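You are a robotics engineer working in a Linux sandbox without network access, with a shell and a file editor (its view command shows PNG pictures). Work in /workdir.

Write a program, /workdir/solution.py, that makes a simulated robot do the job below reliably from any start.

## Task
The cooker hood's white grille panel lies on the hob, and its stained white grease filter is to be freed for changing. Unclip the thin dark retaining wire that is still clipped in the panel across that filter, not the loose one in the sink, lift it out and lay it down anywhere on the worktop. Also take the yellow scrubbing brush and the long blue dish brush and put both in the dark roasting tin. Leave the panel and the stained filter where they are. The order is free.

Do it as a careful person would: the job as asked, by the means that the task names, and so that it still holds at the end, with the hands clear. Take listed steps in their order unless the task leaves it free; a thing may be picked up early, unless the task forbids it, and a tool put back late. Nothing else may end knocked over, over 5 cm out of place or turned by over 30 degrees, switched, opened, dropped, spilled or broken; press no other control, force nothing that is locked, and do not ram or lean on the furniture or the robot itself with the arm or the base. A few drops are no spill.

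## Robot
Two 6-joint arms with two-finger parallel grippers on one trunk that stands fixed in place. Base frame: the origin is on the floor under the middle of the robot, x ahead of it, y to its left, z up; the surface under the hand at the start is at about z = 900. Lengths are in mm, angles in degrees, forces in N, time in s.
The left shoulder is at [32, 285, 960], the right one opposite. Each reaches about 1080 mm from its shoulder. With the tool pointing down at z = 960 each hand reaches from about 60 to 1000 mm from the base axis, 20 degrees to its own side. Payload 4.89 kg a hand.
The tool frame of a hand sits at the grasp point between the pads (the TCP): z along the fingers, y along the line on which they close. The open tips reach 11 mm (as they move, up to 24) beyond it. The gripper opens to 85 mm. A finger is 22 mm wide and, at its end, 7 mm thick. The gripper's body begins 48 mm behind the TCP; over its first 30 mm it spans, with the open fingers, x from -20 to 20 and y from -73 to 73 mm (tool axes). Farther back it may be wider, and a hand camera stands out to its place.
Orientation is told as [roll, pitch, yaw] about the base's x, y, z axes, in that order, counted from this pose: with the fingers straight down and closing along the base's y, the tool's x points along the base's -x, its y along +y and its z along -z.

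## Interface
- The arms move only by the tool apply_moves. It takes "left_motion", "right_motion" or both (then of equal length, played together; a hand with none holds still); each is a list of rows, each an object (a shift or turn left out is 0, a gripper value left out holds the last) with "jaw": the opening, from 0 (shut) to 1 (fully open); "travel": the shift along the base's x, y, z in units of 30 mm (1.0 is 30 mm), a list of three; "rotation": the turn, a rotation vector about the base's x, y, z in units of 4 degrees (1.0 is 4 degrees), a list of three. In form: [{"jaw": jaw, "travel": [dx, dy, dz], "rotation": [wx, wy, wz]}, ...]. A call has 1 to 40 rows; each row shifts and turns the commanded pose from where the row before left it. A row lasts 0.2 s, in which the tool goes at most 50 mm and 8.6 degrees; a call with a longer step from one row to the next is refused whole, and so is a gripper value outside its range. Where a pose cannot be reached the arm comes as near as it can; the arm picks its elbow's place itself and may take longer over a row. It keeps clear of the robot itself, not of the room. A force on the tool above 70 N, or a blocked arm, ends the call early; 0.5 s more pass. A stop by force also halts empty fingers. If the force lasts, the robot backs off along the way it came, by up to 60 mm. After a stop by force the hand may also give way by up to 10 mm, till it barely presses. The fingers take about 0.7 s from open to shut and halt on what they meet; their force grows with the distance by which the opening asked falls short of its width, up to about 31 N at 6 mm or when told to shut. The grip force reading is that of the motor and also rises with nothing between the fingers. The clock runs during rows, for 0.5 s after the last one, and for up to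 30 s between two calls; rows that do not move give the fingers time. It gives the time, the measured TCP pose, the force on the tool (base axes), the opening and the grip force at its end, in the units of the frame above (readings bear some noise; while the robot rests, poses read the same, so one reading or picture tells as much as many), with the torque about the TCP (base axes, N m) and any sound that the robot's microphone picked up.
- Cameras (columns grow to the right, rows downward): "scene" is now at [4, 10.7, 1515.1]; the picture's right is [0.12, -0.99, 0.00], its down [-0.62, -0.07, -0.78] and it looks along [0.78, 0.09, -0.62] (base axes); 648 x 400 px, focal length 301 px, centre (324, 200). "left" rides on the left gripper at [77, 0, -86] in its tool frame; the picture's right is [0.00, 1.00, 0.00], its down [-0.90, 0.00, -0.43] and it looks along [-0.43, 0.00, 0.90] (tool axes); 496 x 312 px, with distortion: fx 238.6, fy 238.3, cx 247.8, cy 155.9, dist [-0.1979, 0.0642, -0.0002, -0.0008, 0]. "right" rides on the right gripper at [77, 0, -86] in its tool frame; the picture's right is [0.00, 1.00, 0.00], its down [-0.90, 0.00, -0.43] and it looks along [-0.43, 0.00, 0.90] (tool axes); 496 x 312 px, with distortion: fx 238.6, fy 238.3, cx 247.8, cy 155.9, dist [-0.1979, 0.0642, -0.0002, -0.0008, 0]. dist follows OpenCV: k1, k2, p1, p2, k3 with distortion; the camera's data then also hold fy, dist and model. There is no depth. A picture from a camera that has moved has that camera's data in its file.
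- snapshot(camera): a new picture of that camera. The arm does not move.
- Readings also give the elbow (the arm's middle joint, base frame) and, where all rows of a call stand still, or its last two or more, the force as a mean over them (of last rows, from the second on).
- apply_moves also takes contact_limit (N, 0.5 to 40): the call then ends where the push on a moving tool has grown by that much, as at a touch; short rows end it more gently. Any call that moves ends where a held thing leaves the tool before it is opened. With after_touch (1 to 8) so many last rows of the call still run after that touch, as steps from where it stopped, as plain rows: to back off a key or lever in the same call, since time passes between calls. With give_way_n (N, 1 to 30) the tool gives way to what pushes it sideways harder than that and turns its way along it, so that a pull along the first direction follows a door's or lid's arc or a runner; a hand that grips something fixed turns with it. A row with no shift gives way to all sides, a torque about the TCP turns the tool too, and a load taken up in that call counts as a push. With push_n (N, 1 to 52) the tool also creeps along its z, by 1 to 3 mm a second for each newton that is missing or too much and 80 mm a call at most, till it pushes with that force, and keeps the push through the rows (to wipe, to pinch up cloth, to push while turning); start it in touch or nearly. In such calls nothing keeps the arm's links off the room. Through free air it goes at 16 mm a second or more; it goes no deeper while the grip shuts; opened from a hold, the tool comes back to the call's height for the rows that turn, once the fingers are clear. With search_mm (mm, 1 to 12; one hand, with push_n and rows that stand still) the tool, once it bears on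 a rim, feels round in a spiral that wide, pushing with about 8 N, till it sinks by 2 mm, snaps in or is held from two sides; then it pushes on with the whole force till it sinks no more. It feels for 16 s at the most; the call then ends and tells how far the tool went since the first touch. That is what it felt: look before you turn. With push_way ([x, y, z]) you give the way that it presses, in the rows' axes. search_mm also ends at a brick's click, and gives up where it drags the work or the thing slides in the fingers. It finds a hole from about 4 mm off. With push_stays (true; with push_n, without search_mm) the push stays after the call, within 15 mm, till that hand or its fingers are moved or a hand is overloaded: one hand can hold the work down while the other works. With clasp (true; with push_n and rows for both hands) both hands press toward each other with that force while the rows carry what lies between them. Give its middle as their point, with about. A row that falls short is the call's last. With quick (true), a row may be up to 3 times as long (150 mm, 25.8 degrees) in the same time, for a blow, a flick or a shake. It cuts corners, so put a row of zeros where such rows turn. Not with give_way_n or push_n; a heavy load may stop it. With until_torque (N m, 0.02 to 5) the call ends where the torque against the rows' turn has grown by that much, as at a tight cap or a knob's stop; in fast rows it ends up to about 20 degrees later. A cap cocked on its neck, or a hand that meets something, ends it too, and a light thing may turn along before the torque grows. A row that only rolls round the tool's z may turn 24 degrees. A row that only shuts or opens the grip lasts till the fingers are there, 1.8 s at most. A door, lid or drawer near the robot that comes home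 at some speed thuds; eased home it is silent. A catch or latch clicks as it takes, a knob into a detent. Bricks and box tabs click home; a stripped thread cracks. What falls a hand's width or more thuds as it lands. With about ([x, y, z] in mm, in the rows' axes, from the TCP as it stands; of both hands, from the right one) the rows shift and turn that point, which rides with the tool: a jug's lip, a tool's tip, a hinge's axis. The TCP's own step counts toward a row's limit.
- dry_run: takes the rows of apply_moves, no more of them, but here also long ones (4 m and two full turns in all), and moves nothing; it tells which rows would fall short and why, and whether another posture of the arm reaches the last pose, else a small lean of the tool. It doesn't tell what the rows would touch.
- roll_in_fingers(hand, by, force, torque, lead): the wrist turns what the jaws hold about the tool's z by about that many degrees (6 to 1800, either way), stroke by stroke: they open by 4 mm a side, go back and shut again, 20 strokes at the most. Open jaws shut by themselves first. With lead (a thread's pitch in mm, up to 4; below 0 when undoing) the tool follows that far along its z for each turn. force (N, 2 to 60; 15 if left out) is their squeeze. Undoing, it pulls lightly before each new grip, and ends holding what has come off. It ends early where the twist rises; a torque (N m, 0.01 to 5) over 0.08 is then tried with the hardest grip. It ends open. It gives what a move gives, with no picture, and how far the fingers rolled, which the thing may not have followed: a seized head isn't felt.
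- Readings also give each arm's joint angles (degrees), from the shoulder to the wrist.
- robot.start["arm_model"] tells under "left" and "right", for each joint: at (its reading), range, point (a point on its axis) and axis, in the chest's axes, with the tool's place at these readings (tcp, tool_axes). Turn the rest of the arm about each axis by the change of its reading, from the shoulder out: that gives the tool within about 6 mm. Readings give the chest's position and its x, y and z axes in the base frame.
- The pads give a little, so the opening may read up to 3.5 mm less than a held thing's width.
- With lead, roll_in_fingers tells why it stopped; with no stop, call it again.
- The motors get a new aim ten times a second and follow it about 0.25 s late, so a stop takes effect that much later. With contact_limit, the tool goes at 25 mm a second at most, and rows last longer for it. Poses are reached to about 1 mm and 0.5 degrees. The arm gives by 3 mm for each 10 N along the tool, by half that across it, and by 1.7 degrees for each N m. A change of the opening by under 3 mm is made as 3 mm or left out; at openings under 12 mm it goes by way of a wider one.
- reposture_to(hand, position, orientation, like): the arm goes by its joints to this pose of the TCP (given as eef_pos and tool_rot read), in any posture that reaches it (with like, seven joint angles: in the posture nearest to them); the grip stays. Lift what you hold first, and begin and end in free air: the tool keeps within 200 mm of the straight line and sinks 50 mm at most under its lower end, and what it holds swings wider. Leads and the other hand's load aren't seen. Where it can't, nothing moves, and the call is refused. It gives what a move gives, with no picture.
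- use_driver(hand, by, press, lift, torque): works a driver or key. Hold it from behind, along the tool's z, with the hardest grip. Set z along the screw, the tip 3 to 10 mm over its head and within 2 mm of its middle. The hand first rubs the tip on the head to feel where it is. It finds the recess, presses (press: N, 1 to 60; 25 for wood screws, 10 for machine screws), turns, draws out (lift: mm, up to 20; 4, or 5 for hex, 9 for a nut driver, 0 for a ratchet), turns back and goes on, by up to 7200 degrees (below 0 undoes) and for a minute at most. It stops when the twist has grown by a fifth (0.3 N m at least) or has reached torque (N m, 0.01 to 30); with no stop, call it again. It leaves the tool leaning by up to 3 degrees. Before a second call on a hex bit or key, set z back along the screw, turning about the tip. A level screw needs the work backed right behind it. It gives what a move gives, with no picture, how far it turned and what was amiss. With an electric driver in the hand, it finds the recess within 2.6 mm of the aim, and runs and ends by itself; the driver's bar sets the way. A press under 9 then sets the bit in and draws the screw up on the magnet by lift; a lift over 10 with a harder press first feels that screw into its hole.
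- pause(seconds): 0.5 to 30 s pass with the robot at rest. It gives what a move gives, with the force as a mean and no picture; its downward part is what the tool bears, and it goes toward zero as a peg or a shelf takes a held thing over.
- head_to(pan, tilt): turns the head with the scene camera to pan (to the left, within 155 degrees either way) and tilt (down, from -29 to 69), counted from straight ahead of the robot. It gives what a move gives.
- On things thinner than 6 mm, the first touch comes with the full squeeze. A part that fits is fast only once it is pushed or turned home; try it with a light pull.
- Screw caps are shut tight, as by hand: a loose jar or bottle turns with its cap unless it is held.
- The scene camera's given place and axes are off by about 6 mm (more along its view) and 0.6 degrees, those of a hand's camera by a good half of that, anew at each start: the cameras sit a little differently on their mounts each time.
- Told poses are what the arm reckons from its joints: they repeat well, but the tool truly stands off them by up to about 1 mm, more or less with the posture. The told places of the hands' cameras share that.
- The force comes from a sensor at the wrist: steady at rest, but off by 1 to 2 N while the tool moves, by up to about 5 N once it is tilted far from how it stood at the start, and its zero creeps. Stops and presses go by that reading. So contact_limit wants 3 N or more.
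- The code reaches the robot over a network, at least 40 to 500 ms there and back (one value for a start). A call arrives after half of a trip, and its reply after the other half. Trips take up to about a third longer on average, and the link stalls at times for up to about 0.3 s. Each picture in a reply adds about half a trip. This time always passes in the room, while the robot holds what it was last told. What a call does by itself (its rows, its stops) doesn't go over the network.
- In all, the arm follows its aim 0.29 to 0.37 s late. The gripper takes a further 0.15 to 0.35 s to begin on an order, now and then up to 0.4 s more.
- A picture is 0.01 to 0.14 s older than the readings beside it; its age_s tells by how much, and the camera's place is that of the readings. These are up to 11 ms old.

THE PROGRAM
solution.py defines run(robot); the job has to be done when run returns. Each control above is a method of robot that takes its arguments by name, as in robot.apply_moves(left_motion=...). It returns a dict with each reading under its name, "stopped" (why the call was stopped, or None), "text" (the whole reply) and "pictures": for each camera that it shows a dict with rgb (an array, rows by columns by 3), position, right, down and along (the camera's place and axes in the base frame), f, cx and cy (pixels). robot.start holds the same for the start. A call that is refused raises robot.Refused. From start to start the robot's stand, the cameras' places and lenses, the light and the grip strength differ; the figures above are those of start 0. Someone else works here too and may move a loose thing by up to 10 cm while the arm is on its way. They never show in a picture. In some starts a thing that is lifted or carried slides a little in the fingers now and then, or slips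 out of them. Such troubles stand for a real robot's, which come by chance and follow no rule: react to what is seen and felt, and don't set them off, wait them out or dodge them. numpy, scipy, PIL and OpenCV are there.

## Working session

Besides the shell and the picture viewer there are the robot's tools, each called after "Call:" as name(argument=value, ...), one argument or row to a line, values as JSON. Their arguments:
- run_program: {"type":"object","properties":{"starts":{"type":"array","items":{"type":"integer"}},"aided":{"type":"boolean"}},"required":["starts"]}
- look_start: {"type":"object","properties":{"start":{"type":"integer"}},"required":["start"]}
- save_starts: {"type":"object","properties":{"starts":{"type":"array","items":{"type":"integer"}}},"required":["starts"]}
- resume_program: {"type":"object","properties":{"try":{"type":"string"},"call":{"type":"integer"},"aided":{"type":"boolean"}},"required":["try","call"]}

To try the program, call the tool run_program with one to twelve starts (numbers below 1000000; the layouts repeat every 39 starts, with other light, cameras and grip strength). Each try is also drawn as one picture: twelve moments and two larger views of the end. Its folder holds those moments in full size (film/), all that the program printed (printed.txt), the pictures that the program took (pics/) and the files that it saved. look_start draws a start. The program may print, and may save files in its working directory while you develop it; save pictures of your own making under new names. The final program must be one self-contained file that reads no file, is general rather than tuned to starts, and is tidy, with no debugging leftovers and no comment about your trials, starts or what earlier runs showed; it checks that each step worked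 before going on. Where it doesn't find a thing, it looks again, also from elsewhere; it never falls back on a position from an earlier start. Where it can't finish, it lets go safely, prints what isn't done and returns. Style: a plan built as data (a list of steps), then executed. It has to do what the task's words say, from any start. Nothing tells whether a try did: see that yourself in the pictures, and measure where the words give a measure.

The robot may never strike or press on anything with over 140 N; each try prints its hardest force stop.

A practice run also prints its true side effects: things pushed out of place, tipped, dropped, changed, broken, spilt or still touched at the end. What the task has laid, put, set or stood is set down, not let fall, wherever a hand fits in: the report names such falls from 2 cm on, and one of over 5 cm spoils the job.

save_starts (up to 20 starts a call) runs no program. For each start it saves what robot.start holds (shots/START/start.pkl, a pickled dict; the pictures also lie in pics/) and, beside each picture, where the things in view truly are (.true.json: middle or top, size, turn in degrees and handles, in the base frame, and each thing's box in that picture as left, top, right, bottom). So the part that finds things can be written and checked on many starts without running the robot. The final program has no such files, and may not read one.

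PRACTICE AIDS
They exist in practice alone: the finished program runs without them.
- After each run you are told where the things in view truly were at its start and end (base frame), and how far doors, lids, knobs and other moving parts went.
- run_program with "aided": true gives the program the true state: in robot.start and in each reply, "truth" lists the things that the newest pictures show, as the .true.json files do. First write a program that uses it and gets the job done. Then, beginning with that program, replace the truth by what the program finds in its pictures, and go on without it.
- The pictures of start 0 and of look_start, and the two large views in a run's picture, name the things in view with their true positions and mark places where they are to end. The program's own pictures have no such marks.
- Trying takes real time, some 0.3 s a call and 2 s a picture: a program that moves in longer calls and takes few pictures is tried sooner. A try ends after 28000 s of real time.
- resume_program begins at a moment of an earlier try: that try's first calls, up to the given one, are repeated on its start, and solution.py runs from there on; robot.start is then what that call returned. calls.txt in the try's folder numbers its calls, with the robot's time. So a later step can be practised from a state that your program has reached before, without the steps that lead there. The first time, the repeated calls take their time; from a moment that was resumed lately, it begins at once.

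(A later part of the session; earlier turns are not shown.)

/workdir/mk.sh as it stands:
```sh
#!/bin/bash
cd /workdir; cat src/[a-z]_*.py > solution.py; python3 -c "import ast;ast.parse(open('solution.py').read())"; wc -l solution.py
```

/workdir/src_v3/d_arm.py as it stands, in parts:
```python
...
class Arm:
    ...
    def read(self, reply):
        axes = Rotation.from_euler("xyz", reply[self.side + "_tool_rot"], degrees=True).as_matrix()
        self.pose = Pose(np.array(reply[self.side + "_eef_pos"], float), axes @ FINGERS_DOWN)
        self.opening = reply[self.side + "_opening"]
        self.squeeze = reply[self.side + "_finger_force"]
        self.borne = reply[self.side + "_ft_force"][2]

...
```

Call:
run_program(
  starts=[0,1,2,3,4,5],
  aided=true,
)

```text
start 0: the program ran to its end; ended at 340 s after 149 calls; force stops 0; side effects: none; picture: runs/027_start0/film.png
truly, at the start (base frame, mm): hood grille panel middle [882.0, -50.0, 998.0], turned -90.0 degrees; scrubbing brush middle [837.0, -170.0, 991.0], turned 0.0 degrees; roasting tin middle [505.0, 150.0, 932.0], turned -90.0 degrees; dish brush middle [917.0, -217.0, 990.0], turned -92.0 degrees; oven mode dial middle [347.0, 92.0, 806.0], turned to 0.0 degrees (shut 0.0, open 270.0); retaining wire middle [861.0, 97.0, 954.0], turned -90.0 degrees
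truly, at the end (base frame, mm): hood grille panel middle [882.0, -50.0, 998.0], turned -90.0 degrees; scrubbing brush middle [461.0, 147.0, 946.0], turned 90.0 degrees; roasting tin middle [505.0, 150.0, 932.0], turned -90.0 degrees; dish brush middle [563.0, 141.0, 924.0], turned -91.0 degrees
truly, parts that move: oven mode dial turns from 0 (shut) to 270 (open) degrees: 0 at the start, 0 to 0 on the way, 0 at the end; front left knob turns from 0 (shut) to 170 (open) degrees: 0 at the start, 0 to 0 on the way, 0 at the end; left slide bolt slides from 0 (shut) to 12 (open) mm: 0 at the start, 0 to 0 on the way, 0 at the end; spray trigger turns from 0 (shut) to 20 (open) degrees: -0 at the start, -0 to -0 on the way, -0 at the end; back left knob turns from 0 (shut) to 170 (open) degrees: 0 at the start, 0 to 0 on the way, 0 at the end; back right knob turns from 0 (shut) to 170 (open) degrees: 0 at the start, 0 to 0 on the way, 0 at the end; front right knob turns from 0 (shut) to 170 (open) degrees: 0 at the start, 0 to 0 on the way, 0 at the end; top drawer unit drawer slides from 0 (shut) to 475 (open) mm: 0 at the start, 0 to 0 on the way, 0 at the end
SCENARIO wire_way
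unclip the wire and lay it on the worktop: test drop
unclip the wire and lay it on the worktop: it slipped out of the fingers
Done. cpu 30

start 1: the program ran to its end; ended at 369 s after 161 calls; force stops 0; side effects: none; picture: runs/027_start1/film.png
truly, at the start (base frame, mm): hood grille panel middle [932.0, 0.0, 998.0], turned -90.0 degrees; scrubbing brush middle [887.0, -120.0, 991.0], turned 0.0 degrees; roasting tin middle [555.0, 200.0, 932.0], turned -90.0 degrees; dish brush middle [967.0, -167.0, 990.0], turned -92.0 degrees; front left knob middle [765.0, -262.0, 920.0], turned to 0.0 degrees (shut 0.0, open 170.0); oven temperature dial middle [397.0, -198.0, 806.0], turned to 0.0 degrees (shut 0.0, open 260.0)
truly, at the end (base frame, mm): hood grille panel middle [932.0, 0.0, 998.0], turned -90.0 degrees; scrubbing brush middle [515.0, 195.0, 946.0], turned 90.0 degrees; roasting tin middle [555.0, 200.0, 932.0], turned -90.0 degrees; dish brush middle [617.0, 191.0, 924.0], turned -93.0 degrees
truly, parts that move: front left knob turns from 0 (shut) to 170 (open) degrees: 0 at the start, 0 to 0 on the way, 0 at the end; oven temperature dial turns from 0 (shut) to 260 (open) degrees: 0 at the start, 0 to 0 on the way, 0 at the end; oven mode dial turns from 0 (shut) to 270 (open) degrees: 0 at the start, 0 to 0 on the way, 0 at the end; left slide bolt slides from 0 (shut) to 12 (open) mm: 0 at the start, 0 to 0 on the way, 0 at the end; spray trigger turns from 0 (shut) to 20 (open) degrees: -0 at the start, -0 to -0 on the way, -0 at the end; back left knob turns from 0 (shut) to 170 (open) degrees: 0 at the start, 0 to 0 on the way, 0 at the end; front right knob turns from 0 (shut) to 170 (open) degrees: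 0 at the start, 0 to 0 on the way, 0 at the end; top drawer unit drawer slides from 0 (shut) to 475 (open) mm: 0 at the start, 0 to 0 on the way, 0 at the end
SCENARIO wire_back
unclip the wire and lay it on the worktop: test drop
unclip the wire and lay it on the worktop: the fingers did not close on the wire
Done. cpu 30

start 2: the program ran to its end; ended at 347 s after 164 calls; force stops 0; side effects: none; picture: runs/027_start2/film.png
truly, at the start (base frame, mm): hood grille panel middle [882.0, 0.0, 998.0], turned -90.0 degrees; scrubbing brush middle [837.0, -120.0, 991.0], turned 0.0 degrees; roasting tin middle [505.0, 200.0, 932.0], turned -90.0 degrees; dish brush middle [917.0, -167.0, 990.0], turned -92.0 degrees; front left knob middle [715.0, -262.0, 920.0], turned to 0.0 degrees (shut 0.0, open 170.0); oven mode dial middle [347.0, 142.0, 806.0], turned to 0.0 degrees (shut 0.0, open 270.0); retaining wire middle [861.0, 147.0, 954.0], turned -90.0 degrees
truly, at the end (base frame, mm): hood grille panel middle [882.0, 1.0, 998.0], turned -90.0 degrees; scrubbing brush middle [459.0, 198.0, 946.0], turned -91.0 degrees; roasting tin middle [505.0, 200.0, 932.0], turned -90.0 degrees; dish brush middle [560.0, 199.0, 924.0], turned -93.0 degrees
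truly, parts that move: front left knob turns from 0 (shut) to 170 (open) degrees: 0 at the start, 0 to 0 on the way, 0 at the end; oven mode dial turns from 0 (shut) to 270 (open) degrees: 0 at the start, 0 to 0 on the way, 0 at the end; left slide bolt slides from 0 (shut) to 12 (open) mm: 0 at the start, 0 to 0 on the way, 0 at the end; spray trigger turns from 0 (shut) to 20 (open) degrees: -0 at the start, -0 to -0 on the way, -0 at the end; back left knob turns from 0 (shut) to 170 (open) degrees: 0 at the start, 0 to 0 on the way, 0 at the end; back right knob turns from 0 (shut) to 170 (open) degrees: 0 at the start, 0 to 0 on the way, 0 at the end; front right knob turns from 0 (shut) to 170 (open) degrees: 0 at the start, 0 to 0 on the way, 0 at the end; top drawer unit drawer slides from 0 (shut) to 475 (open) mm: 0 at the start, 0 to 0 on the way, 0 at the end
SCENARIO wire_far
unclip the wire and lay it on the worktop: test drop
Done. cpu 48

start 3: the program ran to its end; ended at 276 s after 134 calls; force stops 0; side effects: none; picture: runs/027_start3/film.png
truly, at the start (base frame, mm): hood grille panel middle [882.0, -50.0, 998.0], turned -90.0 degrees; scrubbing brush middle [837.0, -170.0, 991.0], turned 0.0 degrees; roasting tin middle [505.0, 150.0, 932.0], turned -90.0 degrees; dish brush middle [917.0, -217.0, 990.0], turned -92.0 degrees; oven mode dial middle [347.0, 92.0, 806.0], turned to 0.0 degrees (shut 0.0, open 270.0)
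truly, at the end (base frame, mm): hood grille panel middle [882.0, -50.0, 998.0], turned -90.0 degrees; scrubbing brush middle [464.0, 147.0, 946.0], turned 90.0 degrees; roasting tin middle [506.0, 149.0, 932.0], turned -90.0 degrees; dish brush middle [564.0, 140.0, 924.0], turned -92.0 degrees
truly, parts that move: oven mode dial turns from 0 (shut) to 270 (open) degrees: 0 at the start, 0 to 0 on the way, 0 at the end; front left knob turns from 0 (shut) to 170 (open) degrees: 0 at the start, 0 to 0 on the way, 0 at the end; left slide bolt slides from 0 (shut) to 12 (open) mm: 0 at the start, 0 to 0 on the way, 0 at the end; spray trigger turns from 0 (shut) to 20 (open) degrees: -0 at the start, -0 to -0 on the way, -0 at the end; back left knob turns from 0 (shut) to 170 (open) degrees: 0 at the start, 0 to 0 on the way, 0 at the end; back right knob turns from 0 (shut) to 170 (open) degrees: 0 at the start, 0 to 0 on the way, 0 at the end; front right knob turns from 0 (shut) to 170 (open) degrees: 0 at the start, 0 to 0 on the way, 0 at the end; top drawer unit drawer slides from 0 (shut) to 475 (open) mm: 0 at the start, 0 to 0 on the way, 0 at the end
SCENARIO wire_mid
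unclip the wire and lay it on the worktop: test drop
Done. cpu 25

start 4: the program ran to its end; ended at 336 s after 133 calls; force stops 0; side effects: none; picture: runs/027_start4/film.png
truly, at the start (base frame, mm): hood grille panel middle [932.0, 0.0, 998.0], turned -90.0 degrees; scrubbing brush middle [887.0, -120.0, 991.0], turned 0.0 degrees; roasting tin middle [555.0, 200.0, 932.0], turned -90.0 degrees; dish brush middle [967.0, -167.0, 990.0], turned -92.0 degrees; oven mode dial middle [397.0, 142.0, 806.0], turned to 0.0 degrees (shut 0.0, open 270.0)
truly, at the end (base frame, mm): hood grille panel middle [932.0, 0.0, 998.0], turned -90.0 degrees; scrubbing brush middle [506.0, 197.0, 946.0], turned 90.0 degrees; roasting tin middle [554.0, 200.0, 932.0], turned -90.0 degrees; dish brush middle [606.0, 194.0, 924.0], turned -92.0 degrees
truly, parts that move: oven mode dial turns from 0 (shut) to 270 (open) degrees: 0 at the start, 0 to 0 on the way, 0 at the end; front left knob turns from 0 (shut) to 170 (open) degrees: 0 at the start, 0 to 0 on the way, 0 at the end; left slide bolt slides from 0 (shut) to 12 (open) mm: 0 at the start, 0 to 0 on the way, -0 at the end; spray trigger turns from 0 (shut) to 20 (open) degrees: -0 at the start, -0 to -0 on the way, -0 at the end; back left knob turns from 0 (shut) to 170 (open) degrees: 0 at the start, 0 to 0 on the way, 0 at the end; front right knob turns from 0 (shut) to 170 (open) degrees: 0 at the start, 0 to 0 on the way, 0 at the end; top drawer unit drawer slides from 0 (shut) to 475 (open) mm: 0 at the start, 0 to 0 on the way, 0 at the end; oven temperature dial turns from 0 (shut) to 260 (open) degrees: 0 at the start, 0 to 0 on the way, 0 at the end
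SCENARIO wire_way2
unclip the wire and lay it on the worktop: test drop
Done. cpu 26

start 5: the program ran to its end; ended at 390 s after 149 calls; force stops 0; side effects: none; picture: runs/027_start5/film.png
truly, at the start (base frame, mm): hood grille panel middle [882.0, 0.0, 998.0], turned -90.0 degrees; scrubbing brush middle [837.0, -120.0, 991.0], turned 0.0 degrees; roasting tin middle [505.0, 200.0, 932.0], turned -90.0 degrees; dish brush middle [917.0, -167.0, 990.0], turned -92.0 degrees; oven mode dial middle [347.0, 142.0, 806.0], turned to 0.0 degrees (shut 0.0, open 270.0); retaining wire middle [861.0, 147.0, 954.0], turned -90.0 degrees
truly, at the end (base frame, mm): hood grille panel middle [882.0, -1.0, 998.0], turned -90.0 degrees; scrubbing brush middle [462.0, 200.0, 946.0], turned -91.0 degrees; roasting tin middle [505.0, 200.0, 932.0], turned -90.0 degrees; dish brush middle [562.0, 199.0, 924.0], turned -91.0 degrees
truly, parts that move: oven mode dial turns from 0 (shut) to 270 (open) degrees: 0 at the start, 0 to 0 on the way, 0 at the end; front left knob turns from 0 (shut) to 170 (open) degrees: 0 at the start, 0 to 0 on the way, 0 at the end; left slide bolt slides from 0 (shut) to 12 (open) mm: 0 at the start, 0 to 0 on the way, 0 at the end; spray trigger turns from 0 (shut) to 20 (open) degrees: -0 at the start, -0 to -0 on the way, -0 at the end; back left knob turns from 0 (shut) to 170 (open) degrees: 0 at the start, 0 to 0 on the way, 0 at the end; back right knob turns from 0 (shut) to 170 (open) degrees: 0 at the start, 0 to 0 on the way, 0 at the end; front right knob turns from 0 (shut) to 170 (open) degrees: 0 at the start, 0 to 0 on the way, 0 at the end; top drawer unit drawer slides from 0 (shut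) to 475 (open) mm: 0 at the start, 0 to 0 on the way, 0 at the end
SCENARIO wire_top
put the scrubbing brush in the tin: it slipped out of the fingers
unclip the wire and lay it on the worktop: test drop
Done. cpu 29
```

```bash
cd /workdir && for s in 0 1 2 3 4 5; do echo "== $s"; sed -n '/SCENARIO wire/,$p' runs/027_start$s/log.txt | sed -n '/wire and lay it on the worktop: test drop/,$p' > /tmp/l$s.txt;  grep -E "TRUE ret|wire |PRINT|spot|stopped|heard" /tmp/l$s.txt | sed -E 's/ l\[[^]]*\]//; s/the force on the tool.*//' | cut -c1-150; done; sed -n '/STEP pinch_wire/,/slipped/p' /tmp/l0.txt | cut -c1-170 | head -30
```

```text
== 0
   PRINT unclip the wire and lay it on the worktop: test drop
   PIC 39 left TRUE retaining wire ([686.0, 382.0, 936.0], -58.0, 19)
   wire 0.75 [690.  384.2 935. ] [161.    0.8  32.2]
   wire room 0.0 903.3 966.72
   spot [406.2 625.3 924. ] -90.0 [-1.3 83.8 39.1]
l t257.1 [ 734.6  313.1 1163.1] tw33 F[ 0.5  0.  -0.7] o0.0 24.3  stopped in row 15 (left hand): the held thing left the tool; the comma 
   PRINT unclip the wire and lay it on the worktop: it slipped out of the fingers
   PIC 45 left TRUE retaining wire ([731.0, 361.0, 937.0], -58.0, 9)
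   wire 0.68 [730.9 360.6 935.1] [-2.2  8.3 32.4]
   wire room 0.0 904.52 965.74
   spot [400.2 684.5 924. ] 90.0 [  0.5 -89.8   6.6]
l t316.6 [400.4 683.9 924.1] tw90 F[-0.3  0.3  0.9] o2.0 24.3 {'contact_limit': 3.5} stopped in row 9 (left hand): 
   PIC 50 left TRUE retaining wire ([489.0, 683.0, 902.0], 0.0, 0)
   wire 1.02 [490.5 685.6 900.9] [178.7  -0.3  90.9]
   wire room 40.26 897.78 904.11
   PRINT Done.
== 1
   PRINT unclip the wire and lay it on the worktop: test drop
   PIC 38 left TRUE retaining wire ([826.0, 241.0, 961.0], -92.0, 2)
   wire 0.82 [821.9 240.7 959.3] [ -0.2  -1.8 178. ]
   wire room 0.0 953.05 965.62
   PRINT unclip the wire and lay it on the worktop: the fingers did not close on the wire
   PIC 43 left TRUE retaining wire ([843.0, 267.0, 961.0], -80.0, 2)
   wire 0.7 [844.7 266.6 958.7] [1.2 2.6 9.4]
   wire room 0.0 948.35 968.96
   spot [460.6 817.7 924. ] 90.0 [  1.7 -89.4  12. ]
l t342.9 [461.  817.2 923.8] tw90 F[-0.3 -0.1 -0.2] o2.1 30.8 {'contact_limit': 3.5} stopped in row 9 (left hand): 
   PIC 48 left TRUE retaining wire ([549.0, 815.0, 902.0], 1.0, 0)
   wire 0.86 [550.5 816.8 899.7] [-179.1    0.7   89.9]
   wire room 45.41 896.05 903.25
   PRINT Done.
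== 2
   PRINT unclip the wire and lay it on the worktop: test drop
   PIC 38 left TRUE retaining wire ([628.0, 543.0, 905.0], -24.0, 1)
   wire 0.48 [629.1 543.5 902. ] [ 0.  1. 65.]
   wire 0.29 [822.6 390.4 907.9] [174.   -1.2  -1.3]
   wire 0.3 [828.4 394.5 906.3] [172.7   1.3   1.8]
   wire 0.12 [ 868.  -182.9  944.8] [ -1.3   0.2 179.6]
   wire 0.31 [865.1 196.  856.4] [-148.4   -1.4    1.1]
   wire 0.49 [629.9 541.  902.7] [-0.9  0.8 65.6]
   wire 0.55 [626.  540.5 903.2] [-1.   0.7 65.1]
   wire room 0.0 899.41 907.09
l t300.0 [544.2 578.  926.8] tw66 F[ 0.  -0.7  1.5] o0.0 31.2 {'contact_limit': 3.5} stopped in row 22 (left hand): 
   spot [400.1 673.3 924. ] 90.0 [  1.3 -89.9  20.7]
l t325.1 [400.4 673.5 923.5] tw90 F[-0.3 -0.7  1. ] o2.1 32.7 {'contact_limit': 3.5} stopped in row 9 (left hand): 
   PIC 61 left TRUE retaining wire ([490.0, 676.0, 902.0], 0.0, 0)
   wire 0.74 [490.6 672.4 898.5] [179.7   0.7  90. ]
   wire room 46.02 895.78 901.19
   PRINT Done.
== 3
   PRINT unclip the wire and lay it on the worktop: test drop
   PIC 39 left TRUE retaining wire ([771.0, 304.0, 934.0], -97.0, 21)
   wire 0.95 [767.8 305.1 933.6] [-158.9   -0.8  172.6]
   wire room 0.0 898.63 968.49
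l t227.3 [757.1 222.9 985. ] tw-7 F[0.6 0.2 2.6] o0.0 13.0 {'contact_limit': 3.5} stopped in row 31 (left hand): 
   spot [407.9 612.6 924. ] -90.0 [-0.6 82.1 47.4]
l t253.7 [408.4 612.4 924. ] tw-90 F[0.1 0.1 0.7] o2.1 16.2 {'contact_limit': 3.5} stopped in row 8 (left hand): 
   PIC 45 left TRUE retaining wire ([497.0, 609.0, 902.0], 180.0, 0)
   wire 1.0 [497.8 608.  898.9] [-179.6   -0.6   89.5]
   wire room 45.35 896.31 901.42
   PRINT Done.
== 4
   PRINT unclip the wire and lay it on the worktop: test drop
   PIC 38 left TRUE retaining wire ([761.0, 424.0, 933.0], -135.0, 9)
   wire 0.7 [762.7 422.8 931. ] [  8.4   5.3 135.3]
   wire room 0.0 900.32 961.65
l t275.7 [706.8 354.  963.1] tw-45 F[-0.4  0.5  0.8] o0.0 18.3 {'contact_limit': 3.5} stopped in row 33 (left hand): 
   spot [449.7 676.4 924. ] -90.0 [ 7.6 88.3 27.8]
l t308.6 [450.5 676.4 923.9] tw-90 F[-0.5 -0.3  0.8] o2.0 20.9 {'contact_limit': 3.5} stopped in row 8 (left hand): 
   PIC 44 left TRUE retaining wire ([539.0, 688.0, 902.0], 180.0, 0)
   wire 0.97 [538.5 687.9 902.8] [-0.9 -0.4 89.8]
   wire room 42.34 899.87 905.75
   PRINT Done.
== 5
   PRINT unclip the wire and lay it on the worktop: test drop
   PIC 47 left TRUE retaining wire ([852.0, 265.0, 939.0], -84.0, 16)
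   wire 0.89 [849.8 265.1 937.9] [-16.3  -3.9   7.4]
   wire room 0.0 899.75 976.09
l t331.1 [839.7 350.7 928. ] tw7 F[-0.6  1.2  1.7] o0.0 18.3 {'contact_limit': 3.5} stopped in row 38 (left hand): 
   spot [416.  674.3 924. ] 90.0 [  2.3 -86.  -12.3]
l t363.3 [416.1 674.2 924.9] tw90 F[-0.2  0.9  1. ] o2.1 20.7 {'contact_limit': 3.5} stopped in row 9 (left hand): 
   PIC 52 left TRUE retaining wire ([505.0, 675.0, 902.0], 0.0, 0)
   wire 0.97 [506.4 671.6 902.7] [-1.1  0.3 90.6]
   wire room 39.78 900.1 905.32
   PRINT Done.
   STEP pinch_wire
l t245.7 [734.3 313.7 980.4] l[0.3 0.1] tw33 F[ 0.4  0.2 -0.2] o0.0 24.5   
l t247.3 [734.3 313.6 980.7] l[0.3 0.1] tw33 F[0.5 0.4 0.1] o14.8 0.0   
l t249.0 [734.6 313.6 974.4] l[-0.2 -0. ] tw33 F[-0.3  0.3  0.7] o14.8 0.0   
   side [ 0.2  0.1 -0.3]
l t250.5 [734.6 313.5 974.4] l[-0.2 -0. ] tw33 F[-0.2  0.3  0.2] o2.0 24.8   
   STEP unclip_wire
   spot [406.2 625.3 924. ] -90.0 [-1.3 83.8 39.1]
l t253.3 [734.7 313.7 988.5] l[-0.2 -0. ] tw33 F[ 0.7  0.3 -0.1] o2.0 24.5 {'contact_limit': 25}  
l t257.1 [ 734.6  313.1 1163.1] l[-0.2 -0. ] tw33 F[ 0.5  0.  -0.7] o0.0 24.3  stopped in row 15 (left hand): the held thing left the tool; the comma 
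   PRINT unclip the wire and lay it on the worktop: it slipped out of the fingers
   STEP pinch_wire
l t290.7 [681.9 436.6 948.1] l[-0.1 -0.2] tw33 F[ 0.  -0.1  0. ] o0.0 24.9   
l t292.4 [681.9 436.6 948.1] l[-0.1 -0.2] tw33 F[0.  0.1 0. ] o14.8 0.0   
l t294.1 [681.8 435.8 941.4] l[-0.1 -0.2] tw33 F[0.1 0.1 0.2] o14.8 0.0   
   side [ 0.5 -0.4 -0.1]
l t295.6 [681.8 435.8 941.4] l[-0.2 -0.1] tw33 F[ 0.2 -0.4  0.3] o2.0 24.5   
   STEP unclip_wire
   spot [400.2 684.5 924. ] 90.0 [  0.5 -89.8   6.6]
l t298.4 [682.5 435.7 954.9] l[-0.1 -0.1] tw33 F[ 0.3  0.2 -0.5] o2.0 24.4 {'contact_limit': 25}  
l t302.3 [ 682.3  435.9 1132.1] l[-0.1  0.2] tw33 F[ 0.2 -0.2 -0.7] o2.0 24.3   
   STEP lay_wire
l t308.4 [ 562.   685.  1113.8] l[0.3 0.2] tw90 F[ 0.3 -0.2 -0.1] o2.0 24.5   
l t314.1 [400.5 684.2 936.3] l[-0.4 -0.1] tw90 F[ 0.6 -0.2  0.7] o2.0 24.5   
l t316.6 [400.4 683.9 924.1] l[-0.3 -0.1] tw90 F[-0.3  0.3  0.9] o2.0 24.3 {'contact_limit': 3.5} stopped in row 9 (left hand): the force on the tool changed by as much 
l t318.1 [400.4 683.8 924.2] l[0.2 0. ] tw90 F[-0.1  0.1  0.6] o18.0 0.0   
l t319.8 [400.5 683.5 994.1] l[0.2 0. ] tw90 F[ 0.4  0.1 -0.4] o18.0 0.0   
l t324.2 [ 289.9  470.5 1319.8] l[-0.3  0.1] tw-0 F[ 0.5  0.3 -0.6] o18.0 0.0   
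   PIC 49 scene
   tin score 0.77 [513. 144. 900.]
```

```bash
cd /workdir && cp -r src src_v4 && N=2 python3 t_all.py | cut -c1-170 && ./mk.sh
```

```text
1 013_start0 scrub ([837.0, -170.0, 991.0], 0.0, 0) | None 0.44
53 015_start5 scrub ([465.0, 201.0, 946.0], 90.0, 0) | (array([453.6, 200.2, 965.3]), 27, 913, 89) 0.46
77 018_start12 dish  ([573.0, 138.0, 924.0], -91.0, 3) | (array([568.8, 134.9, 943.9]), 13, 910, 89) 0.54
199 020_start26 dish  ([510.0, 199.0, 920.0], 79.0, 100) | (array([507.3, 204.8, 924.2]), 134, 912, -99) 0.35
209 021_start26 dish  ([558.0, 200.0, 921.0], -86.0, 100) | (array([553.9, 192.7, 924.5]), 135, 908, 89) 0.26
281 022_start35 scrub ([433.0, 116.0, 946.0], -84.0, 0) | (array([426.4, 108.2, 954.2]), 24, 899, -81) 0.43
345 024_start31 dish  ([604.0, 191.0, 921.0], -77.0, 96) | (array([604.7, 185.1, 915.8]), 141, 901, 99) 0.34
308 cases 7 flagged; worst mean 0.34443346954094606 max 0.9396603307105846
1424 solution.py
```

Call:
run_program(
  starts=[112,113,114,115,116,117,118,119,120,121,122,123],
)

```text
start 112: the program ran to its end; ended at 260 s after 103 calls; force stops 0; side effects: none; picture: runs/028_start112/film.png
truly, at the start (base frame, mm): hood grille panel middle [882.0, 0.0, 998.0], turned -90.0 degrees; scrubbing brush middle [837.0, -120.0, 991.0], turned 0.0 degrees; roasting tin middle [505.0, 200.0, 932.0], turned -90.0 degrees; dish brush middle [917.0, -167.0, 990.0], turned -92.0 degrees; front left knob middle [715.0, -262.0, 920.0], turned to 0.0 degrees (shut 0.0, open 170.0); front right knob middle [793.0, -262.0, 920.0], turned to 0.0 degrees (shut 0.0, open 170.0)
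truly, at the end (base frame, mm): hood grille panel middle [882.0, 1.0, 998.0], turned -90.0 degrees; scrubbing brush middle [459.0, 195.0, 946.0], turned 90.0 degrees; roasting tin middle [505.0, 200.0, 932.0], turned -90.0 degrees; dish brush middle [561.0, 192.0, 924.0], turned -91.0 degrees
truly, parts that move: front left knob turns from 0 (shut) to 170 (open) degrees: 0 at the start, 0 to 0 on the way, 0 at the end; front right knob turns from 0 (shut) to 170 (open) degrees: 0 at the start, 0 to 0 on the way, 0 at the end; oven mode dial turns from 0 (shut) to 270 (open) degrees: 0 at the start, 0 to 0 on the way, 0 at the end; left slide bolt slides from 0 (shut) to 12 (open) mm: 0 at the start, 0 to 0 on the way, -0 at the end; spray trigger turns from 0 (shut) to 20 (open) degrees: -0 at the start, -0 to -0 on the way, -0 at the end; back left knob turns from 0 (shut) to 170 (open) degrees: 0 at the start, 0 to 0 on the way, 0 at the end; back right knob turns from 0 (shut) to 170 (open) degrees: 0 at the start, 0 to 0 on the way, 0 at the end; top drawer unit drawer slides from 0 (shut) to 475 (open) mm: 0 at the start, 0 to 0 on the way, 0 at the end
Done. cpu 20

start 113: the program ran to its end; ended at 245 s after 103 calls; force stops 0; side effects: none; picture: runs/028_start113/film.png
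truly, at the start (base frame, mm): hood grille panel middle [882.0, 0.0, 998.0], turned -90.0 degrees; scrubbing brush middle [837.0, -120.0, 991.0], turned 0.0 degrees; roasting tin middle [505.0, 200.0, 932.0], turned -90.0 degrees; dish brush middle [917.0, -167.0, 990.0], turned -92.0 degrees; front left knob middle [715.0, -262.0, 920.0], turned to 0.0 degrees (shut 0.0, open 170.0); oven temperature dial middle [347.0, -198.0, 806.0], turned to 0.0 degrees (shut 0.0, open 260.0)
truly, at the end (base frame, mm): hood grille panel middle [883.0, 0.0, 998.0], turned -90.0 degrees; scrubbing brush middle [462.0, 195.0, 946.0], turned 90.0 degrees; roasting tin middle [505.0, 200.0, 932.0], turned -90.0 degrees; dish brush middle [563.0, 189.0, 924.0], turned -92.0 degrees
truly, parts that move: front left knob turns from 0 (shut) to 170 (open) degrees: 0 at the start, 0 to 0 on the way, 0 at the end; oven temperature dial turns from 0 (shut) to 260 (open) degrees: 0 at the start, 0 to 0 on the way, 0 at the end; spray trigger turns from 0 (shut) to 20 (open) degrees: -0 at the start, -0 to -0 on the way, -0 at the end; left slide bolt slides from 0 (shut) to 12 (open) mm: 0 at the start, 0 to 0 on the way, 0 at the end; back left knob turns from 0 (shut) to 170 (open) degrees: 0 at the start, 0 to 0 on the way, 0 at the end; back right knob turns from 0 (shut) to 170 (open) degrees: 0 at the start, 0 to 0 on the way, 0 at the end; front right knob turns from 0 (shut) to 170 (open) degrees: 0 at the start, 0 to 0 on the way, 0 at the end; oven mode dial turns from 0 (shut) to 270 (open) degrees: 0 at the start, 0 to 0 on the way, 0 at the end
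Done. cpu 20

start 114: the program ran to its end; ended at 227 s after 106 calls; force stops 0; side effects: none; picture: runs/028_start114/film.png
truly, at the start (base frame, mm): hood grille panel middle [882.0, 0.0, 998.0], turned -90.0 degrees; scrubbing brush middle [837.0, -120.0, 991.0], turned 0.0 degrees; roasting tin middle [505.0, 200.0, 932.0], turned -90.0 degrees; dish brush middle [917.0, -167.0, 990.0], turned -92.0 degrees; oven mode dial middle [347.0, 142.0, 806.0], turned to 0.0 degrees (shut 0.0, open 270.0); retaining wire middle [861.0, 147.0, 954.0], turned -90.0 degrees; used grease filter middle [860.0, 0.0, 948.0], its own corners [[675.0, 266.0, 948.0], [675.0, -267.0, 948.0], [1045.0, -267.0, 948.0], [1045.0, 266.0, 948.0]], 100% lying open
truly, at the end (base frame, mm): hood grille panel middle [882.0, 0.0, 998.0], turned -90.0 degrees; scrubbing brush middle [460.0, 196.0, 946.0], turned 90.0 degrees; roasting tin middle [505.0, 200.0, 932.0], turned -90.0 degrees; dish brush middle [561.0, 189.0, 924.0], turned -92.0 degrees
truly, parts that move: oven mode dial turns from 0 (shut) to 270 (open) degrees: 0 at the start, 0 to 0 on the way, 0 at the end; left slide bolt slides from 0 (shut) to 12 (open) mm: 0 at the start, 0 to 0 on the way, -0 at the end; spray trigger turns from 0 (shut) to 20 (open) degrees: -0 at the start, -0 to -0 on the way, -0 at the end; back left knob turns from 0 (shut) to 170 (open) degrees: 0 at the start, 0 to 0 on the way, 0 at the end; back right knob turns from 0 (shut) to 170 (open) degrees: 0 at the start, 0 to 0 on the way, 0 at the end; front right knob turns from 0 (shut) to 170 (open) degrees: 0 at the start, 0 to 0 on the way, 0 at the end; front left knob turns from 0 (shut) to 170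 (open) degrees: 0 at the start, 0 to 0 on the way, 0 at the end; top drawer unit drawer slides from 0 (shut) to 475 (open) mm: 0 at the start, 0 to 0 on the way, 0 at the end
Done. cpu 20

start 115: the program ran to its end; ended at 263 s after 103 calls; force stops 0; side effects: none; picture: runs/028_start115/film.png
truly, at the start (base frame, mm): hood grille panel middle [882.0, 0.0, 998.0], turned -90.0 degrees; scrubbing brush middle [837.0, -120.0, 991.0], turned 0.0 degrees; roasting tin middle [505.0, 200.0, 932.0], turned -90.0 degrees; dish brush middle [917.0, -167.0, 990.0], turned -92.0 degrees; oven temperature dial middle [347.0, -198.0, 806.0], turned to 0.0 degrees (shut 0.0, open 260.0)
truly, at the end (base frame, mm): hood grille panel middle [882.0, 0.0, 998.0], turned -90.0 degrees; scrubbing brush middle [459.0, 192.0, 946.0], turned -90.0 degrees; roasting tin middle [505.0, 200.0, 932.0], turned -90.0 degrees; dish brush middle [561.0, 194.0, 924.0], turned -91.0 degrees
truly, parts that move: oven temperature dial turns from 0 (shut) to 260 (open) degrees: 0 at the start, 0 to 0 on the way, 0 at the end; oven mode dial turns from 0 (shut) to 270 (open) degrees: 0 at the start, 0 to 0 on the way, 0 at the end; left slide bolt slides from 0 (shut) to 12 (open) mm: 0 at the start, 0 to 0 on the way, -0 at the end; spray trigger turns from 0 (shut) to 20 (open) degrees: -0 at the start, -0 to -0 on the way, -0 at the end; back left knob turns from 0 (shut) to 170 (open) degrees: 0 at the start, 0 to 0 on the way, 0 at the end; back right knob turns from 0 (shut) to 170 (open) degrees: 0 at the start, 0 to 0 on the way, 0 at the end; front right knob turns from 0 (shut) to 170 (open) degrees: 0 at the start, 0 to 0 on the way, 0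 at the end; front left knob turns from 0 (shut) to 170 (open) degrees: 0 at the start, 0 to 0 on the way, 0 at the end
Done. cpu 21

start 116: the program ran to its end; ended at 234 s after 106 calls; force stops 0; side effects: none; picture: runs/028_start116/film.png
truly, at the start (base frame, mm): hood grille panel middle [882.0, 0.0, 998.0], turned -90.0 degrees; scrubbing brush middle [837.0, -120.0, 991.0], turned 0.0 degrees; roasting tin middle [505.0, 200.0, 932.0], turned -90.0 degrees; dish brush middle [917.0, -167.0, 990.0], turned -92.0 degrees; oven temperature dial middle [347.0, -198.0, 806.0], turned to 0.0 degrees (shut 0.0, open 260.0)
truly, at the end (base frame, mm): hood grille panel middle [882.0, 0.0, 998.0], turned -90.0 degrees; scrubbing brush middle [458.0, 193.0, 946.0], turned -90.0 degrees; roasting tin middle [505.0, 200.0, 932.0], turned -90.0 degrees; dish brush middle [561.0, 199.0, 924.0], turned -88.0 degrees
truly, parts that move: oven temperature dial turns from 0 (shut) to 260 (open) degrees: 0 at the start, 0 to 0 on the way, 0 at the end; oven mode dial turns from 0 (shut) to 270 (open) degrees: 0 at the start, 0 to 0 on the way, 0 at the end; spray trigger turns from 0 (shut) to 20 (open) degrees: -0 at the start, -0 to -0 on the way, -0 at the end; left slide bolt slides from 0 (shut) to 12 (open) mm: 0 at the start, 0 to 0 on the way, 0 at the end; back left knob turns from 0 (shut) to 170 (open) degrees: 0 at the start, 0 to 0 on the way, 0 at the end; front right knob turns from 0 (shut) to 170 (open) degrees: 0 at the start, 0 to 0 on the way, 0 at the end; back right knob turns from 0 (shut) to 170 (open) degrees: 0 at the start, 0 to 0 on the way, 0 at the end; front left knob turns from 0 (shut) to 170 (open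) degrees: 0 at the start, 0 to 0 on the way, 0 at the end
Done. cpu 20

start 117: the program ran to its end; ended at 222 s after 106 calls; force stops 0; side effects: none; picture: runs/028_start117/film.png
truly, at the start (base frame, mm): hood grille panel middle [882.0, -50.0, 998.0], turned -90.0 degrees; scrubbing brush middle [837.0, -170.0, 991.0], turned 0.0 degrees; roasting tin middle [505.0, 150.0, 932.0], turned -90.0 degrees; dish brush middle [917.0, -217.0, 990.0], turned -92.0 degrees
truly, at the end (base frame, mm): hood grille panel middle [883.0, -49.0, 998.0], turned -90.0 degrees; scrubbing brush middle [463.0, 145.0, 946.0], turned 90.0 degrees; roasting tin middle [505.0, 150.0, 932.0], turned -90.0 degrees; dish brush middle [564.0, 143.0, 924.0], turned -91.0 degrees
truly, parts that move: spray trigger turns from 0 (shut) to 20 (open) degrees: -0 at the start, -0 to -0 on the way, -0 at the end; front left knob turns from 0 (shut) to 170 (open) degrees: 0 at the start, 0 to 0 on the way, 0 at the end; left slide bolt slides from 0 (shut) to 12 (open) mm: 0 at the start, 0 to 0 on the way, 0 at the end; back left knob turns from 0 (shut) to 170 (open) degrees: 0 at the start, 0 to 0 on the way, 0 at the end; back right knob turns from 0 (shut) to 170 (open) degrees: 0 at the start, 0 to 0 on the way, 0 at the end; front right knob turns from 0 (shut) to 170 (open) degrees: 0 at the start, 0 to 0 on the way, 0 at the end; oven mode dial turns from 0 (shut) to 270 (open) degrees: 0 at the start, 0 to 0 on the way, 0 at the end; top drawer unit drawer slides from 0 (shut) to 475 (open) mm: 0 at the start, 0 to 0 on the way, 0 at the end
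Done. cpu 21

start 118: the program ran to its end; ended at 280 s after 124 calls; force stops 0; side effects: none; picture: runs/028_start118/film.png
truly, at the start (base frame, mm): hood grille panel middle [932.0, 0.0, 998.0], turned -90.0 degrees; scrubbing brush middle [887.0, -120.0, 991.0], turned 0.0 degrees; roasting tin middle [555.0, 200.0, 932.0], turned -90.0 degrees; dish brush middle [967.0, -167.0, 990.0], turned -92.0 degrees; oven temperature dial middle [397.0, -198.0, 806.0], turned to 0.0 degrees (shut 0.0, open 260.0)
truly, at the end (base frame, mm): hood grille panel middle [932.0, 0.0, 998.0], turned -90.0 degrees; scrubbing brush middle [513.0, 200.0, 946.0], turned 90.0 degrees; roasting tin middle [555.0, 200.0, 932.0], turned -90.0 degrees; dish brush middle [624.0, 194.0, 924.0], turned -91.0 degrees
truly, parts that move: oven temperature dial turns from 0 (shut) to 260 (open) degrees: 0 at the start, 0 to 0 on the way, 0 at the end; oven mode dial turns from 0 (shut) to 270 (open) degrees: 0 at the start, 0 to 0 on the way, 0 at the end; front left knob turns from 0 (shut) to 170 (open) degrees: 0 at the start, 0 to 0 on the way, 0 at the end; left slide bolt slides from 0 (shut) to 12 (open) mm: 0 at the start, 0 to 0 on the way, 0 at the end; spray trigger turns from 0 (shut) to 20 (open) degrees: -0 at the start, -0 to -0 on the way, -0 at the end; back left knob turns from 0 (shut) to 170 (open) degrees: 0 at the start, 0 to 0 on the way, 0 at the end; front right knob turns from 0 (shut) to 170 (open) degrees: 0 at the start, 0 to 0 on the way, 0 at the end; back right knob turns from 0 (shut) to 170 (open) degrees: 0 at the start, 0 to 0 on the way, 0 at the end
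put the dish brush in the tin: it slipped out of the fingers
Done. cpu 25

start 119: the program ran to its end; ended at 277 s after 124 calls; force stops 0; side effects: none; picture: runs/028_start119/film.png
truly, at the start (base frame, mm): hood grille panel middle [882.0, 0.0, 998.0], turned -90.0 degrees; scrubbing brush middle [837.0, -120.0, 991.0], turned 0.0 degrees; roasting tin middle [505.0, 200.0, 932.0], turned -90.0 degrees; dish brush middle [917.0, -167.0, 990.0], turned -92.0 degrees; front left knob middle [715.0, -262.0, 920.0], turned to 0.0 degrees (shut 0.0, open 170.0)
truly, at the end (base frame, mm): hood grille panel middle [882.0, 0.0, 998.0], turned -90.0 degrees; scrubbing brush middle [460.0, 192.0, 946.0], turned -90.0 degrees; roasting tin middle [505.0, 200.0, 932.0], turned -90.0 degrees; dish brush middle [562.0, 192.0, 924.0], turned -88.0 degrees
truly, parts that move: front left knob turns from 0 (shut) to 170 (open) degrees: 0 at the start, 0 to 0 on the way, 0 at the end; left slide bolt slides from 0 (shut) to 12 (open) mm: 0 at the start, 0 to 0 on the way, 0 at the end; spray trigger turns from 0 (shut) to 20 (open) degrees: -0 at the start, -0 to -0 on the way, -0 at the end; back left knob turns from 0 (shut) to 170 (open) degrees: 0 at the start, 0 to 0 on the way, 0 at the end; back right knob turns from 0 (shut) to 170 (open) degrees: 0 at the start, 0 to 0 on the way, 0 at the end; front right knob turns from 0 (shut) to 170 (open) degrees: 0 at the start, 0 to 0 on the way, 0 at the end; oven mode dial turns from 0 (shut) to 270 (open) degrees: 0 at the start, 0 to 0 on the way, 0 at the end; top drawer unit drawer slides from 0 (shut) to 475 (open) mm: 0 at the start, 0 to 0 on the way, 0 at the end
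put the scrubbing brush in the tin: it slipped out of the fingers
Done. cpu 24

start 120: the program ran to its end; ended at 220 s after 104 calls; force stops 0; side effects: none; picture: runs/028_start120/film.png
truly, at the start (base frame, mm): hood grille panel middle [882.0, -50.0, 998.0], turned -90.0 degrees; scrubbing brush middle [837.0, -170.0, 991.0], turned 0.0 degrees; roasting tin middle [505.0, 150.0, 932.0], turned -90.0 degrees; dish brush middle [917.0, -217.0, 990.0], turned -92.0 degrees
truly, at the end (base frame, mm): hood grille panel middle [882.0, -50.0, 998.0], turned -90.0 degrees; scrubbing brush middle [458.0, 146.0, 946.0], turned 90.0 degrees; roasting tin middle [505.0, 150.0, 932.0], turned -90.0 degrees; dish brush middle [563.0, 149.0, 924.0], turned -90.0 degrees
truly, parts that move: front left knob turns from 0 (shut) to 170 (open) degrees: 0 at the start, 0 to 0 on the way, 0 at the end; left slide bolt slides from 0 (shut) to 12 (open) mm: 0 at the start, 0 to 0 on the way, 0 at the end; spray trigger turns from 0 (shut) to 20 (open) degrees: -0 at the start, -0 to -0 on the way, -0 at the end; back left knob turns from 0 (shut) to 170 (open) degrees: 0 at the start, 0 to 0 on the way, 0 at the end; back right knob turns from 0 (shut) to 170 (open) degrees: 0 at the start, 0 to 0 on the way, 0 at the end; front right knob turns from 0 (shut) to 170 (open) degrees: 0 at the start, 0 to 0 on the way, 0 at the end; oven mode dial turns from 0 (shut) to 270 (open) degrees: 0 at the start, 0 to 0 on the way, 0 at the end; top drawer unit drawer slides from 0 (shut) to 475 (open) mm: 0 at the start, 0 to 0 on the way, 0 at the end
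Done. cpu 21

start 121: the program ran to its end; ended at 289 s after 124 calls; force stops 0; side effects: none; picture: runs/028_start121/film.png
truly, at the start (base frame, mm): hood grille panel middle [932.0, 0.0, 998.0], turned -90.0 degrees; scrubbing brush middle [887.0, -120.0, 991.0], turned 0.0 degrees; roasting tin middle [555.0, 200.0, 932.0], turned -90.0 degrees; dish brush middle [967.0, -167.0, 990.0], turned -92.0 degrees; front left knob middle [765.0, -262.0, 920.0], turned to 0.0 degrees (shut 0.0, open 170.0); oven temperature dial middle [397.0, -198.0, 806.0], turned to 0.0 degrees (shut 0.0, open 260.0); oven mode dial middle [397.0, 142.0, 806.0], turned to 0.0 degrees (shut 0.0, open 270.0)
truly, at the end (base frame, mm): hood grille panel middle [932.0, 1.0, 998.0], turned -90.0 degrees; scrubbing brush middle [511.0, 198.0, 946.0], turned 90.0 degrees; roasting tin middle [555.0, 200.0, 932.0], turned -90.0 degrees; dish brush middle [609.0, 195.0, 924.0], turned -94.0 degrees
truly, parts that move: front left knob turns from 0 (shut) to 170 (open) degrees: 0 at the start, 0 to 0 on the way, 0 at the end; oven temperature dial turns from 0 (shut) to 260 (open) degrees: 0 at the start, 0 to 0 on the way, 0 at the end; oven mode dial turns from 0 (shut) to 270 (open) degrees: 0 at the start, 0 to 0 on the way, 0 at the end; left slide bolt slides from 0 (shut) to 12 (open) mm: 0 at the start, 0 to 0 on the way, 0 at the end; spray trigger turns from 0 (shut) to 20 (open) degrees: -0 at the start, -0 to -0 on the way, -0 at the end; back left knob turns from 0 (shut) to 170 (open) degrees: 0 at the start, 0 to 0 on the way, 0 at the end; front right knob turns from 0 (shut) to 170 (open) degrees: 0 at the start, 0 to 0 on the way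, 0 at the end; top drawer unit drawer slides from 0 (shut) to 475 (open) mm: 0 at the start, 0 to 0 on the way, 0 at the end
put the scrubbing brush in the tin: it slipped out of the fingers
Done. cpu 24

start 122: the program ran to its end; ended at 242 s after 103 calls; force stops 0; side effects: none; picture: runs/028_start122/film.png
truly, at the start (base frame, mm): hood grille panel middle [882.0, 0.0, 998.0], turned -90.0 degrees; scrubbing brush middle [837.0, -120.0, 991.0], turned 0.0 degrees; roasting tin middle [505.0, 200.0, 932.0], turned -90.0 degrees; dish brush middle [917.0, -167.0, 990.0], turned -92.0 degrees
truly, at the end (base frame, mm): hood grille panel middle [882.0, 0.0, 998.0], turned -90.0 degrees; scrubbing brush middle [462.0, 194.0, 946.0], turned 90.0 degrees; roasting tin middle [505.0, 200.0, 932.0], turned -90.0 degrees; dish brush middle [566.0, 190.0, 924.0], turned -92.0 degrees
truly, parts that move: front left knob turns from 0 (shut) to 170 (open) degrees: 0 at the start, 0 to 0 on the way, 0 at the end; left slide bolt slides from 0 (shut) to 12 (open) mm: 0 at the start, 0 to 0 on the way, 0 at the end; spray trigger turns from 0 (shut) to 20 (open) degrees: -0 at the start, -0 to -0 on the way, -0 at the end; back left knob turns from 0 (shut) to 170 (open) degrees: 0 at the start, 0 to 0 on the way, 0 at the end; back right knob turns from 0 (shut) to 170 (open) degrees: 0 at the start, 0 to 0 on the way, 0 at the end; front right knob turns from 0 (shut) to 170 (open) degrees: 0 at the start, 0 to 0 on the way, 0 at the end; oven mode dial turns from 0 (shut) to 270 (open) degrees: 0 at the start, 0 to 0 on the way, 0 at the end; top drawer unit drawer slides from 0 (shut) to 475 (open) mm: 0 at the start, 0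 to 0 on the way, 0 at the end
Done. cpu 21

start 123: the program ran to its end; ended at 224 s after 106 calls; force stops 0; side effects: none; picture: runs/028_start123/film.png
truly, at the start (base frame, mm): hood grille panel middle [882.0, -50.0, 998.0], turned -90.0 degrees; scrubbing brush middle [837.0, -170.0, 991.0], turned 0.0 degrees; roasting tin middle [505.0, 150.0, 932.0], turned -90.0 degrees; dish brush middle [917.0, -217.0, 990.0], turned -92.0 degrees; front left knob middle [715.0, -312.0, 920.0], turned to 0.0 degrees (shut 0.0, open 170.0); oven mode dial middle [347.0, 92.0, 806.0], turned to 0.0 degrees (shut 0.0, open 270.0); oven temperature dial middle [347.0, -248.0, 806.0], turned to 0.0 degrees (shut 0.0, open 260.0)
truly, at the end (base frame, mm): hood grille panel middle [882.0, -50.0, 998.0], turned -90.0 degrees; scrubbing brush middle [458.0, 151.0, 946.0], turned 90.0 degrees; roasting tin middle [505.0, 150.0, 932.0], turned -90.0 degrees; dish brush middle [558.0, 146.0, 924.0], turned -90.0 degrees
truly, parts that move: front left knob turns from 0 (shut) to 170 (open) degrees: 0 at the start, 0 to 0 on the way, 0 at the end; oven mode dial turns from 0 (shut) to 270 (open) degrees: 0 at the start, 0 to 0 on the way, 0 at the end; oven temperature dial turns from 0 (shut) to 260 (open) degrees: 0 at the start, 0 to 0 on the way, 0 at the end; spray trigger turns from 0 (shut) to 20 (open) degrees: -0 at the start, -0 to -0 on the way, -0 at the end; left slide bolt slides from 0 (shut) to 12 (open) mm: 0 at the start, 0 to 0 on the way, 0 at the end; back left knob turns from 0 (shut) to 170 (open) degrees: 0 at the start, 0 to 0 on the way, 0 at the end; back right knob turns from 0 (shut) to 170 (open) degrees: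 0 at the start, 0 to 0 on the way, 0 at the end; front right knob turns from 0 (shut) to 170 (open) degrees: 0 at the start, 0 to 0 on the way, 0 at the end
Done. cpu 20
```

```bash
cd /workdir && for d in runs/028_*; do echo "$d | $(grep -E '^   wire ' $d/log.txt | sed -E 's/^ +wire //; s/\] \[.*//; s/ +/ /g' | tr '\n' '|' | cut -c1-170)"; done; echo; grep -h "fit " runs/028_*/log.txt | grep -E "\[ ?[456][0-9][0-9]\.[0-9 ]" | sed -E 's/ +/ /g' | sort | cut -c1-100; python3 - <<'EOF'
import re,glob,numpy as np
for d in sorted(glob.glob('/workdir/runs/028_*')):
    F=[np.linalg.norm(np.array(m.split(),float)) for m in re.findall(r'F\[([^\]]*)\]',open(d+'/log.txt').read())]
    print(d[-3:],round(max(F),1),end='; ')
EOF
```

```text
runs/028_start112 | 1.16 [855.5 147.4 951.9|room 0.0 950.1 953.77|1.12 [500.7 686.9 900.6|room 41.0 897.63 903.53|
runs/028_start113 | 1.07 [857.9 146.4 952.3|room 0.0 950.68 953.96|1.08 [501.8 730.6 900.5|room 40.3 899.14 901.8|
runs/028_start114 | 1.0 [858.1 145.2 951. |room 0.0 948.86 953.15|1.02 [500.3 657.7 901. |room 34.25 898.37 903.57|
runs/028_start115 | 1.08 [862.3 147.6 953.4|room 0.0 950.56 956.15|0.86 [502.2 670.9 900.8|room 40.39 897.66 903.99|
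runs/028_start116 | 1.02 [859.6 146.3 950.9|room 0.0 949.82 952.02|0.91 [502.1 669.8 899.9|room 42.81 897.99 901.91|
runs/028_start117 | 1.0 [861.6 96.8 952.1|room 0.0 949.74 954.37|1.04 [513.2 593.4 901.9|room 31.94 899.23 904.49|
runs/028_start118 | 0.94 [907.5 146.7 951.5|room 0.0 950.56 952.38|0.98 [550.2 682. 900.4|room 45.73 897.72 903.04|
runs/028_start119 | 1.03 [857. 146.6 953.1|room 0.0 952.56 953.65|1.01 [512.2 660.9 900.9|room 29.8 898.57 903.32|
runs/028_start120 | 0.94 [861.5 97.3 951.7|room 0.0 950.87 952.43|0.99 [489.8 608. 900.6|room 43.88 899.49 901.76|
runs/028_start121 | 0.84 [911.1 147.2 951.3|room 0.0 947.71 954.97|0.83 [550.8 658.5 897.9|room 35.83 896.18 899.61|
runs/028_start122 | 1.05 [859. 146.9 950.2|room 0.0 949.19 951.14|1.05 [502.2 683.6 899.5|room 41.17 895.62 903.33|
runs/028_start123 | 1.17 [858. 96.9 950.8|room 0.0 949.75 951.87|1.07 [502. 605.4 899. |room 38.97 894.95 903.08|

 fit dish brush 0.36 [556.9 185.7 927.6] [-11.5 2.2 89.9] 901.74
 fit dish brush 0.39 [556.4 185.5 929. ] [-12.3 2.2 90. ] 903.1
 fit dish brush 0.41 [556.1 184.7 930.3] [-12.5 2. 89.8] 904.77
 fit dish brush 0.43 [556.2 184.2 929.3] [-11.8 2.1 89.8] 903.54
 fit dish brush 0.45 [561.9 135. 925.9] [-12.1 1.6 90.6] 901.3
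 fit dish brush 0.45 [562.8 135.5 924.4] [-10.3 1.7 90.3] 899.68
 fit dish brush 0.46 [563.6 184.4 926.8] [-13.1 1.9 88.8] 901.44
 fit dish brush 0.47 [563.1 184.6 927.6] [-13.1 2.3 88.6] 901.4
 fit dish brush 0.49 [558.9 186.5 925.5] [-14.5 1.4 93.7] 901.27
 fit dish brush 0.49 [561. 142.2 928.4] [-13.8 2.2 90.9] 902.32
 fit dish brush 0.5 [620. 187.8 926.9] [-13.5 2.2 89.3] 901.06
 fit dish brush 0.51 [559.2 186.4 925. ] [-14. 1.4 93.6] 900.89
 fit dish brush 0.53 [561. 142. 928.6] [-14.5 2.6 90.7] 901.93
 fit dish brush 0.56 [560.4 183.7 923.5] [-12.9 1.6 89.3] 898.87
 fit dish brush 0.58 [559.4 186.4 925. ] [-13. 1.6 93.3] 900.32
 fit dish brush 0.58 [560.9 184.1 923.2] [-13.4 1.4 89.7] 898.96
 fit dish brush 0.59 [558.3 193.6 927.7] [-13.5 1.9 93.5] 902.45
 fit dish brush 0.59 [605.5 189.7 929.9] [-12.2 0.8 88.4] 906.35
 fit dish brush 0.6 [558.8 193.3 925.7] [-13.4 2.1 93.3] 899.86
 fit dish brush 0.6 [561.9 185. 921.3] [-11.2 0.9 90.7] 898.14
 fit dish brush 0.61 [556.6 139.3 925.6] [-15.6 2.3 91.4] 899.49
 fit dish brush 0.61 [562. 184.3 921.4] [-9.6 0.9 90.5] 898.41
 fit dish brush 0.62 [604.8 189.2 930.8] [-12.9 1.1 88.2] 907.28
 fit dish brush 0.63 [605. 190.2 930.7] [-13.3 1.3 88.2] 906.77
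 fit dish brush 0.65 [556.7 139. 925.6] [-15.2 2.1 91.5] 899.84
 fit scrubbing brush 0.31 [459.8 191.9 949.9] [ 0.5 0.1 89.8] 907.74
 fit scrubbing brush 0.33 [456.7 142.6 949.6] [ 0.7 0.6 90.1] 906.85
 fit scrubbing brush 0.42 [457.5 193.4 945.1] [ 5.4 0.3 90.8] 901.23
 fit scrubbing brush 0.42 [463.3 139.6 942.4] [ 5.4 -0.3 91.1] 898.9
 fit scrubbing brush 0.42 [510.2 195.7 944.6] [ 4.2 -0.6 90.9] 901.06
 fit scrubbing brush 0.44 [457.4 191.6 944.6] [ 5.3 0.2 90.3] 900.8
 fit scrubbing brush 0.48 [460.7 191.2 942. ] [ 6.2 -0.3 91.8] 898.27
 fit scrubbing brush 0.48 [508.1 194.2 945.2] [ 5.7 0.1 90.9] 901.44
 fit scrubbing brush 0.5 [459.8 189.8 944.1] [ -2.3 2.7 -88.9] 898.95
 fit scrubbing brush 0.51 [458.9 192.9 945.2] [ -0.5 1.9 -89.8] 900.9
 fit scrubbing brush 0.52 [456.3 193.7 945.3] [ -2.8 1.5 -89.9] 901.5
 fit scrubbing brush 0.58 [458.5 146. 942.1] [ 6. -0.1 91.1] 898.33
112 5.7; 113 5.4; 114 2.1; 115 2.0; 116 1.5; 117 4.9; 118 2.0; 119 5.2; 120 1.4; 121 6.1; 122 2.0; 123 2.0; 
```

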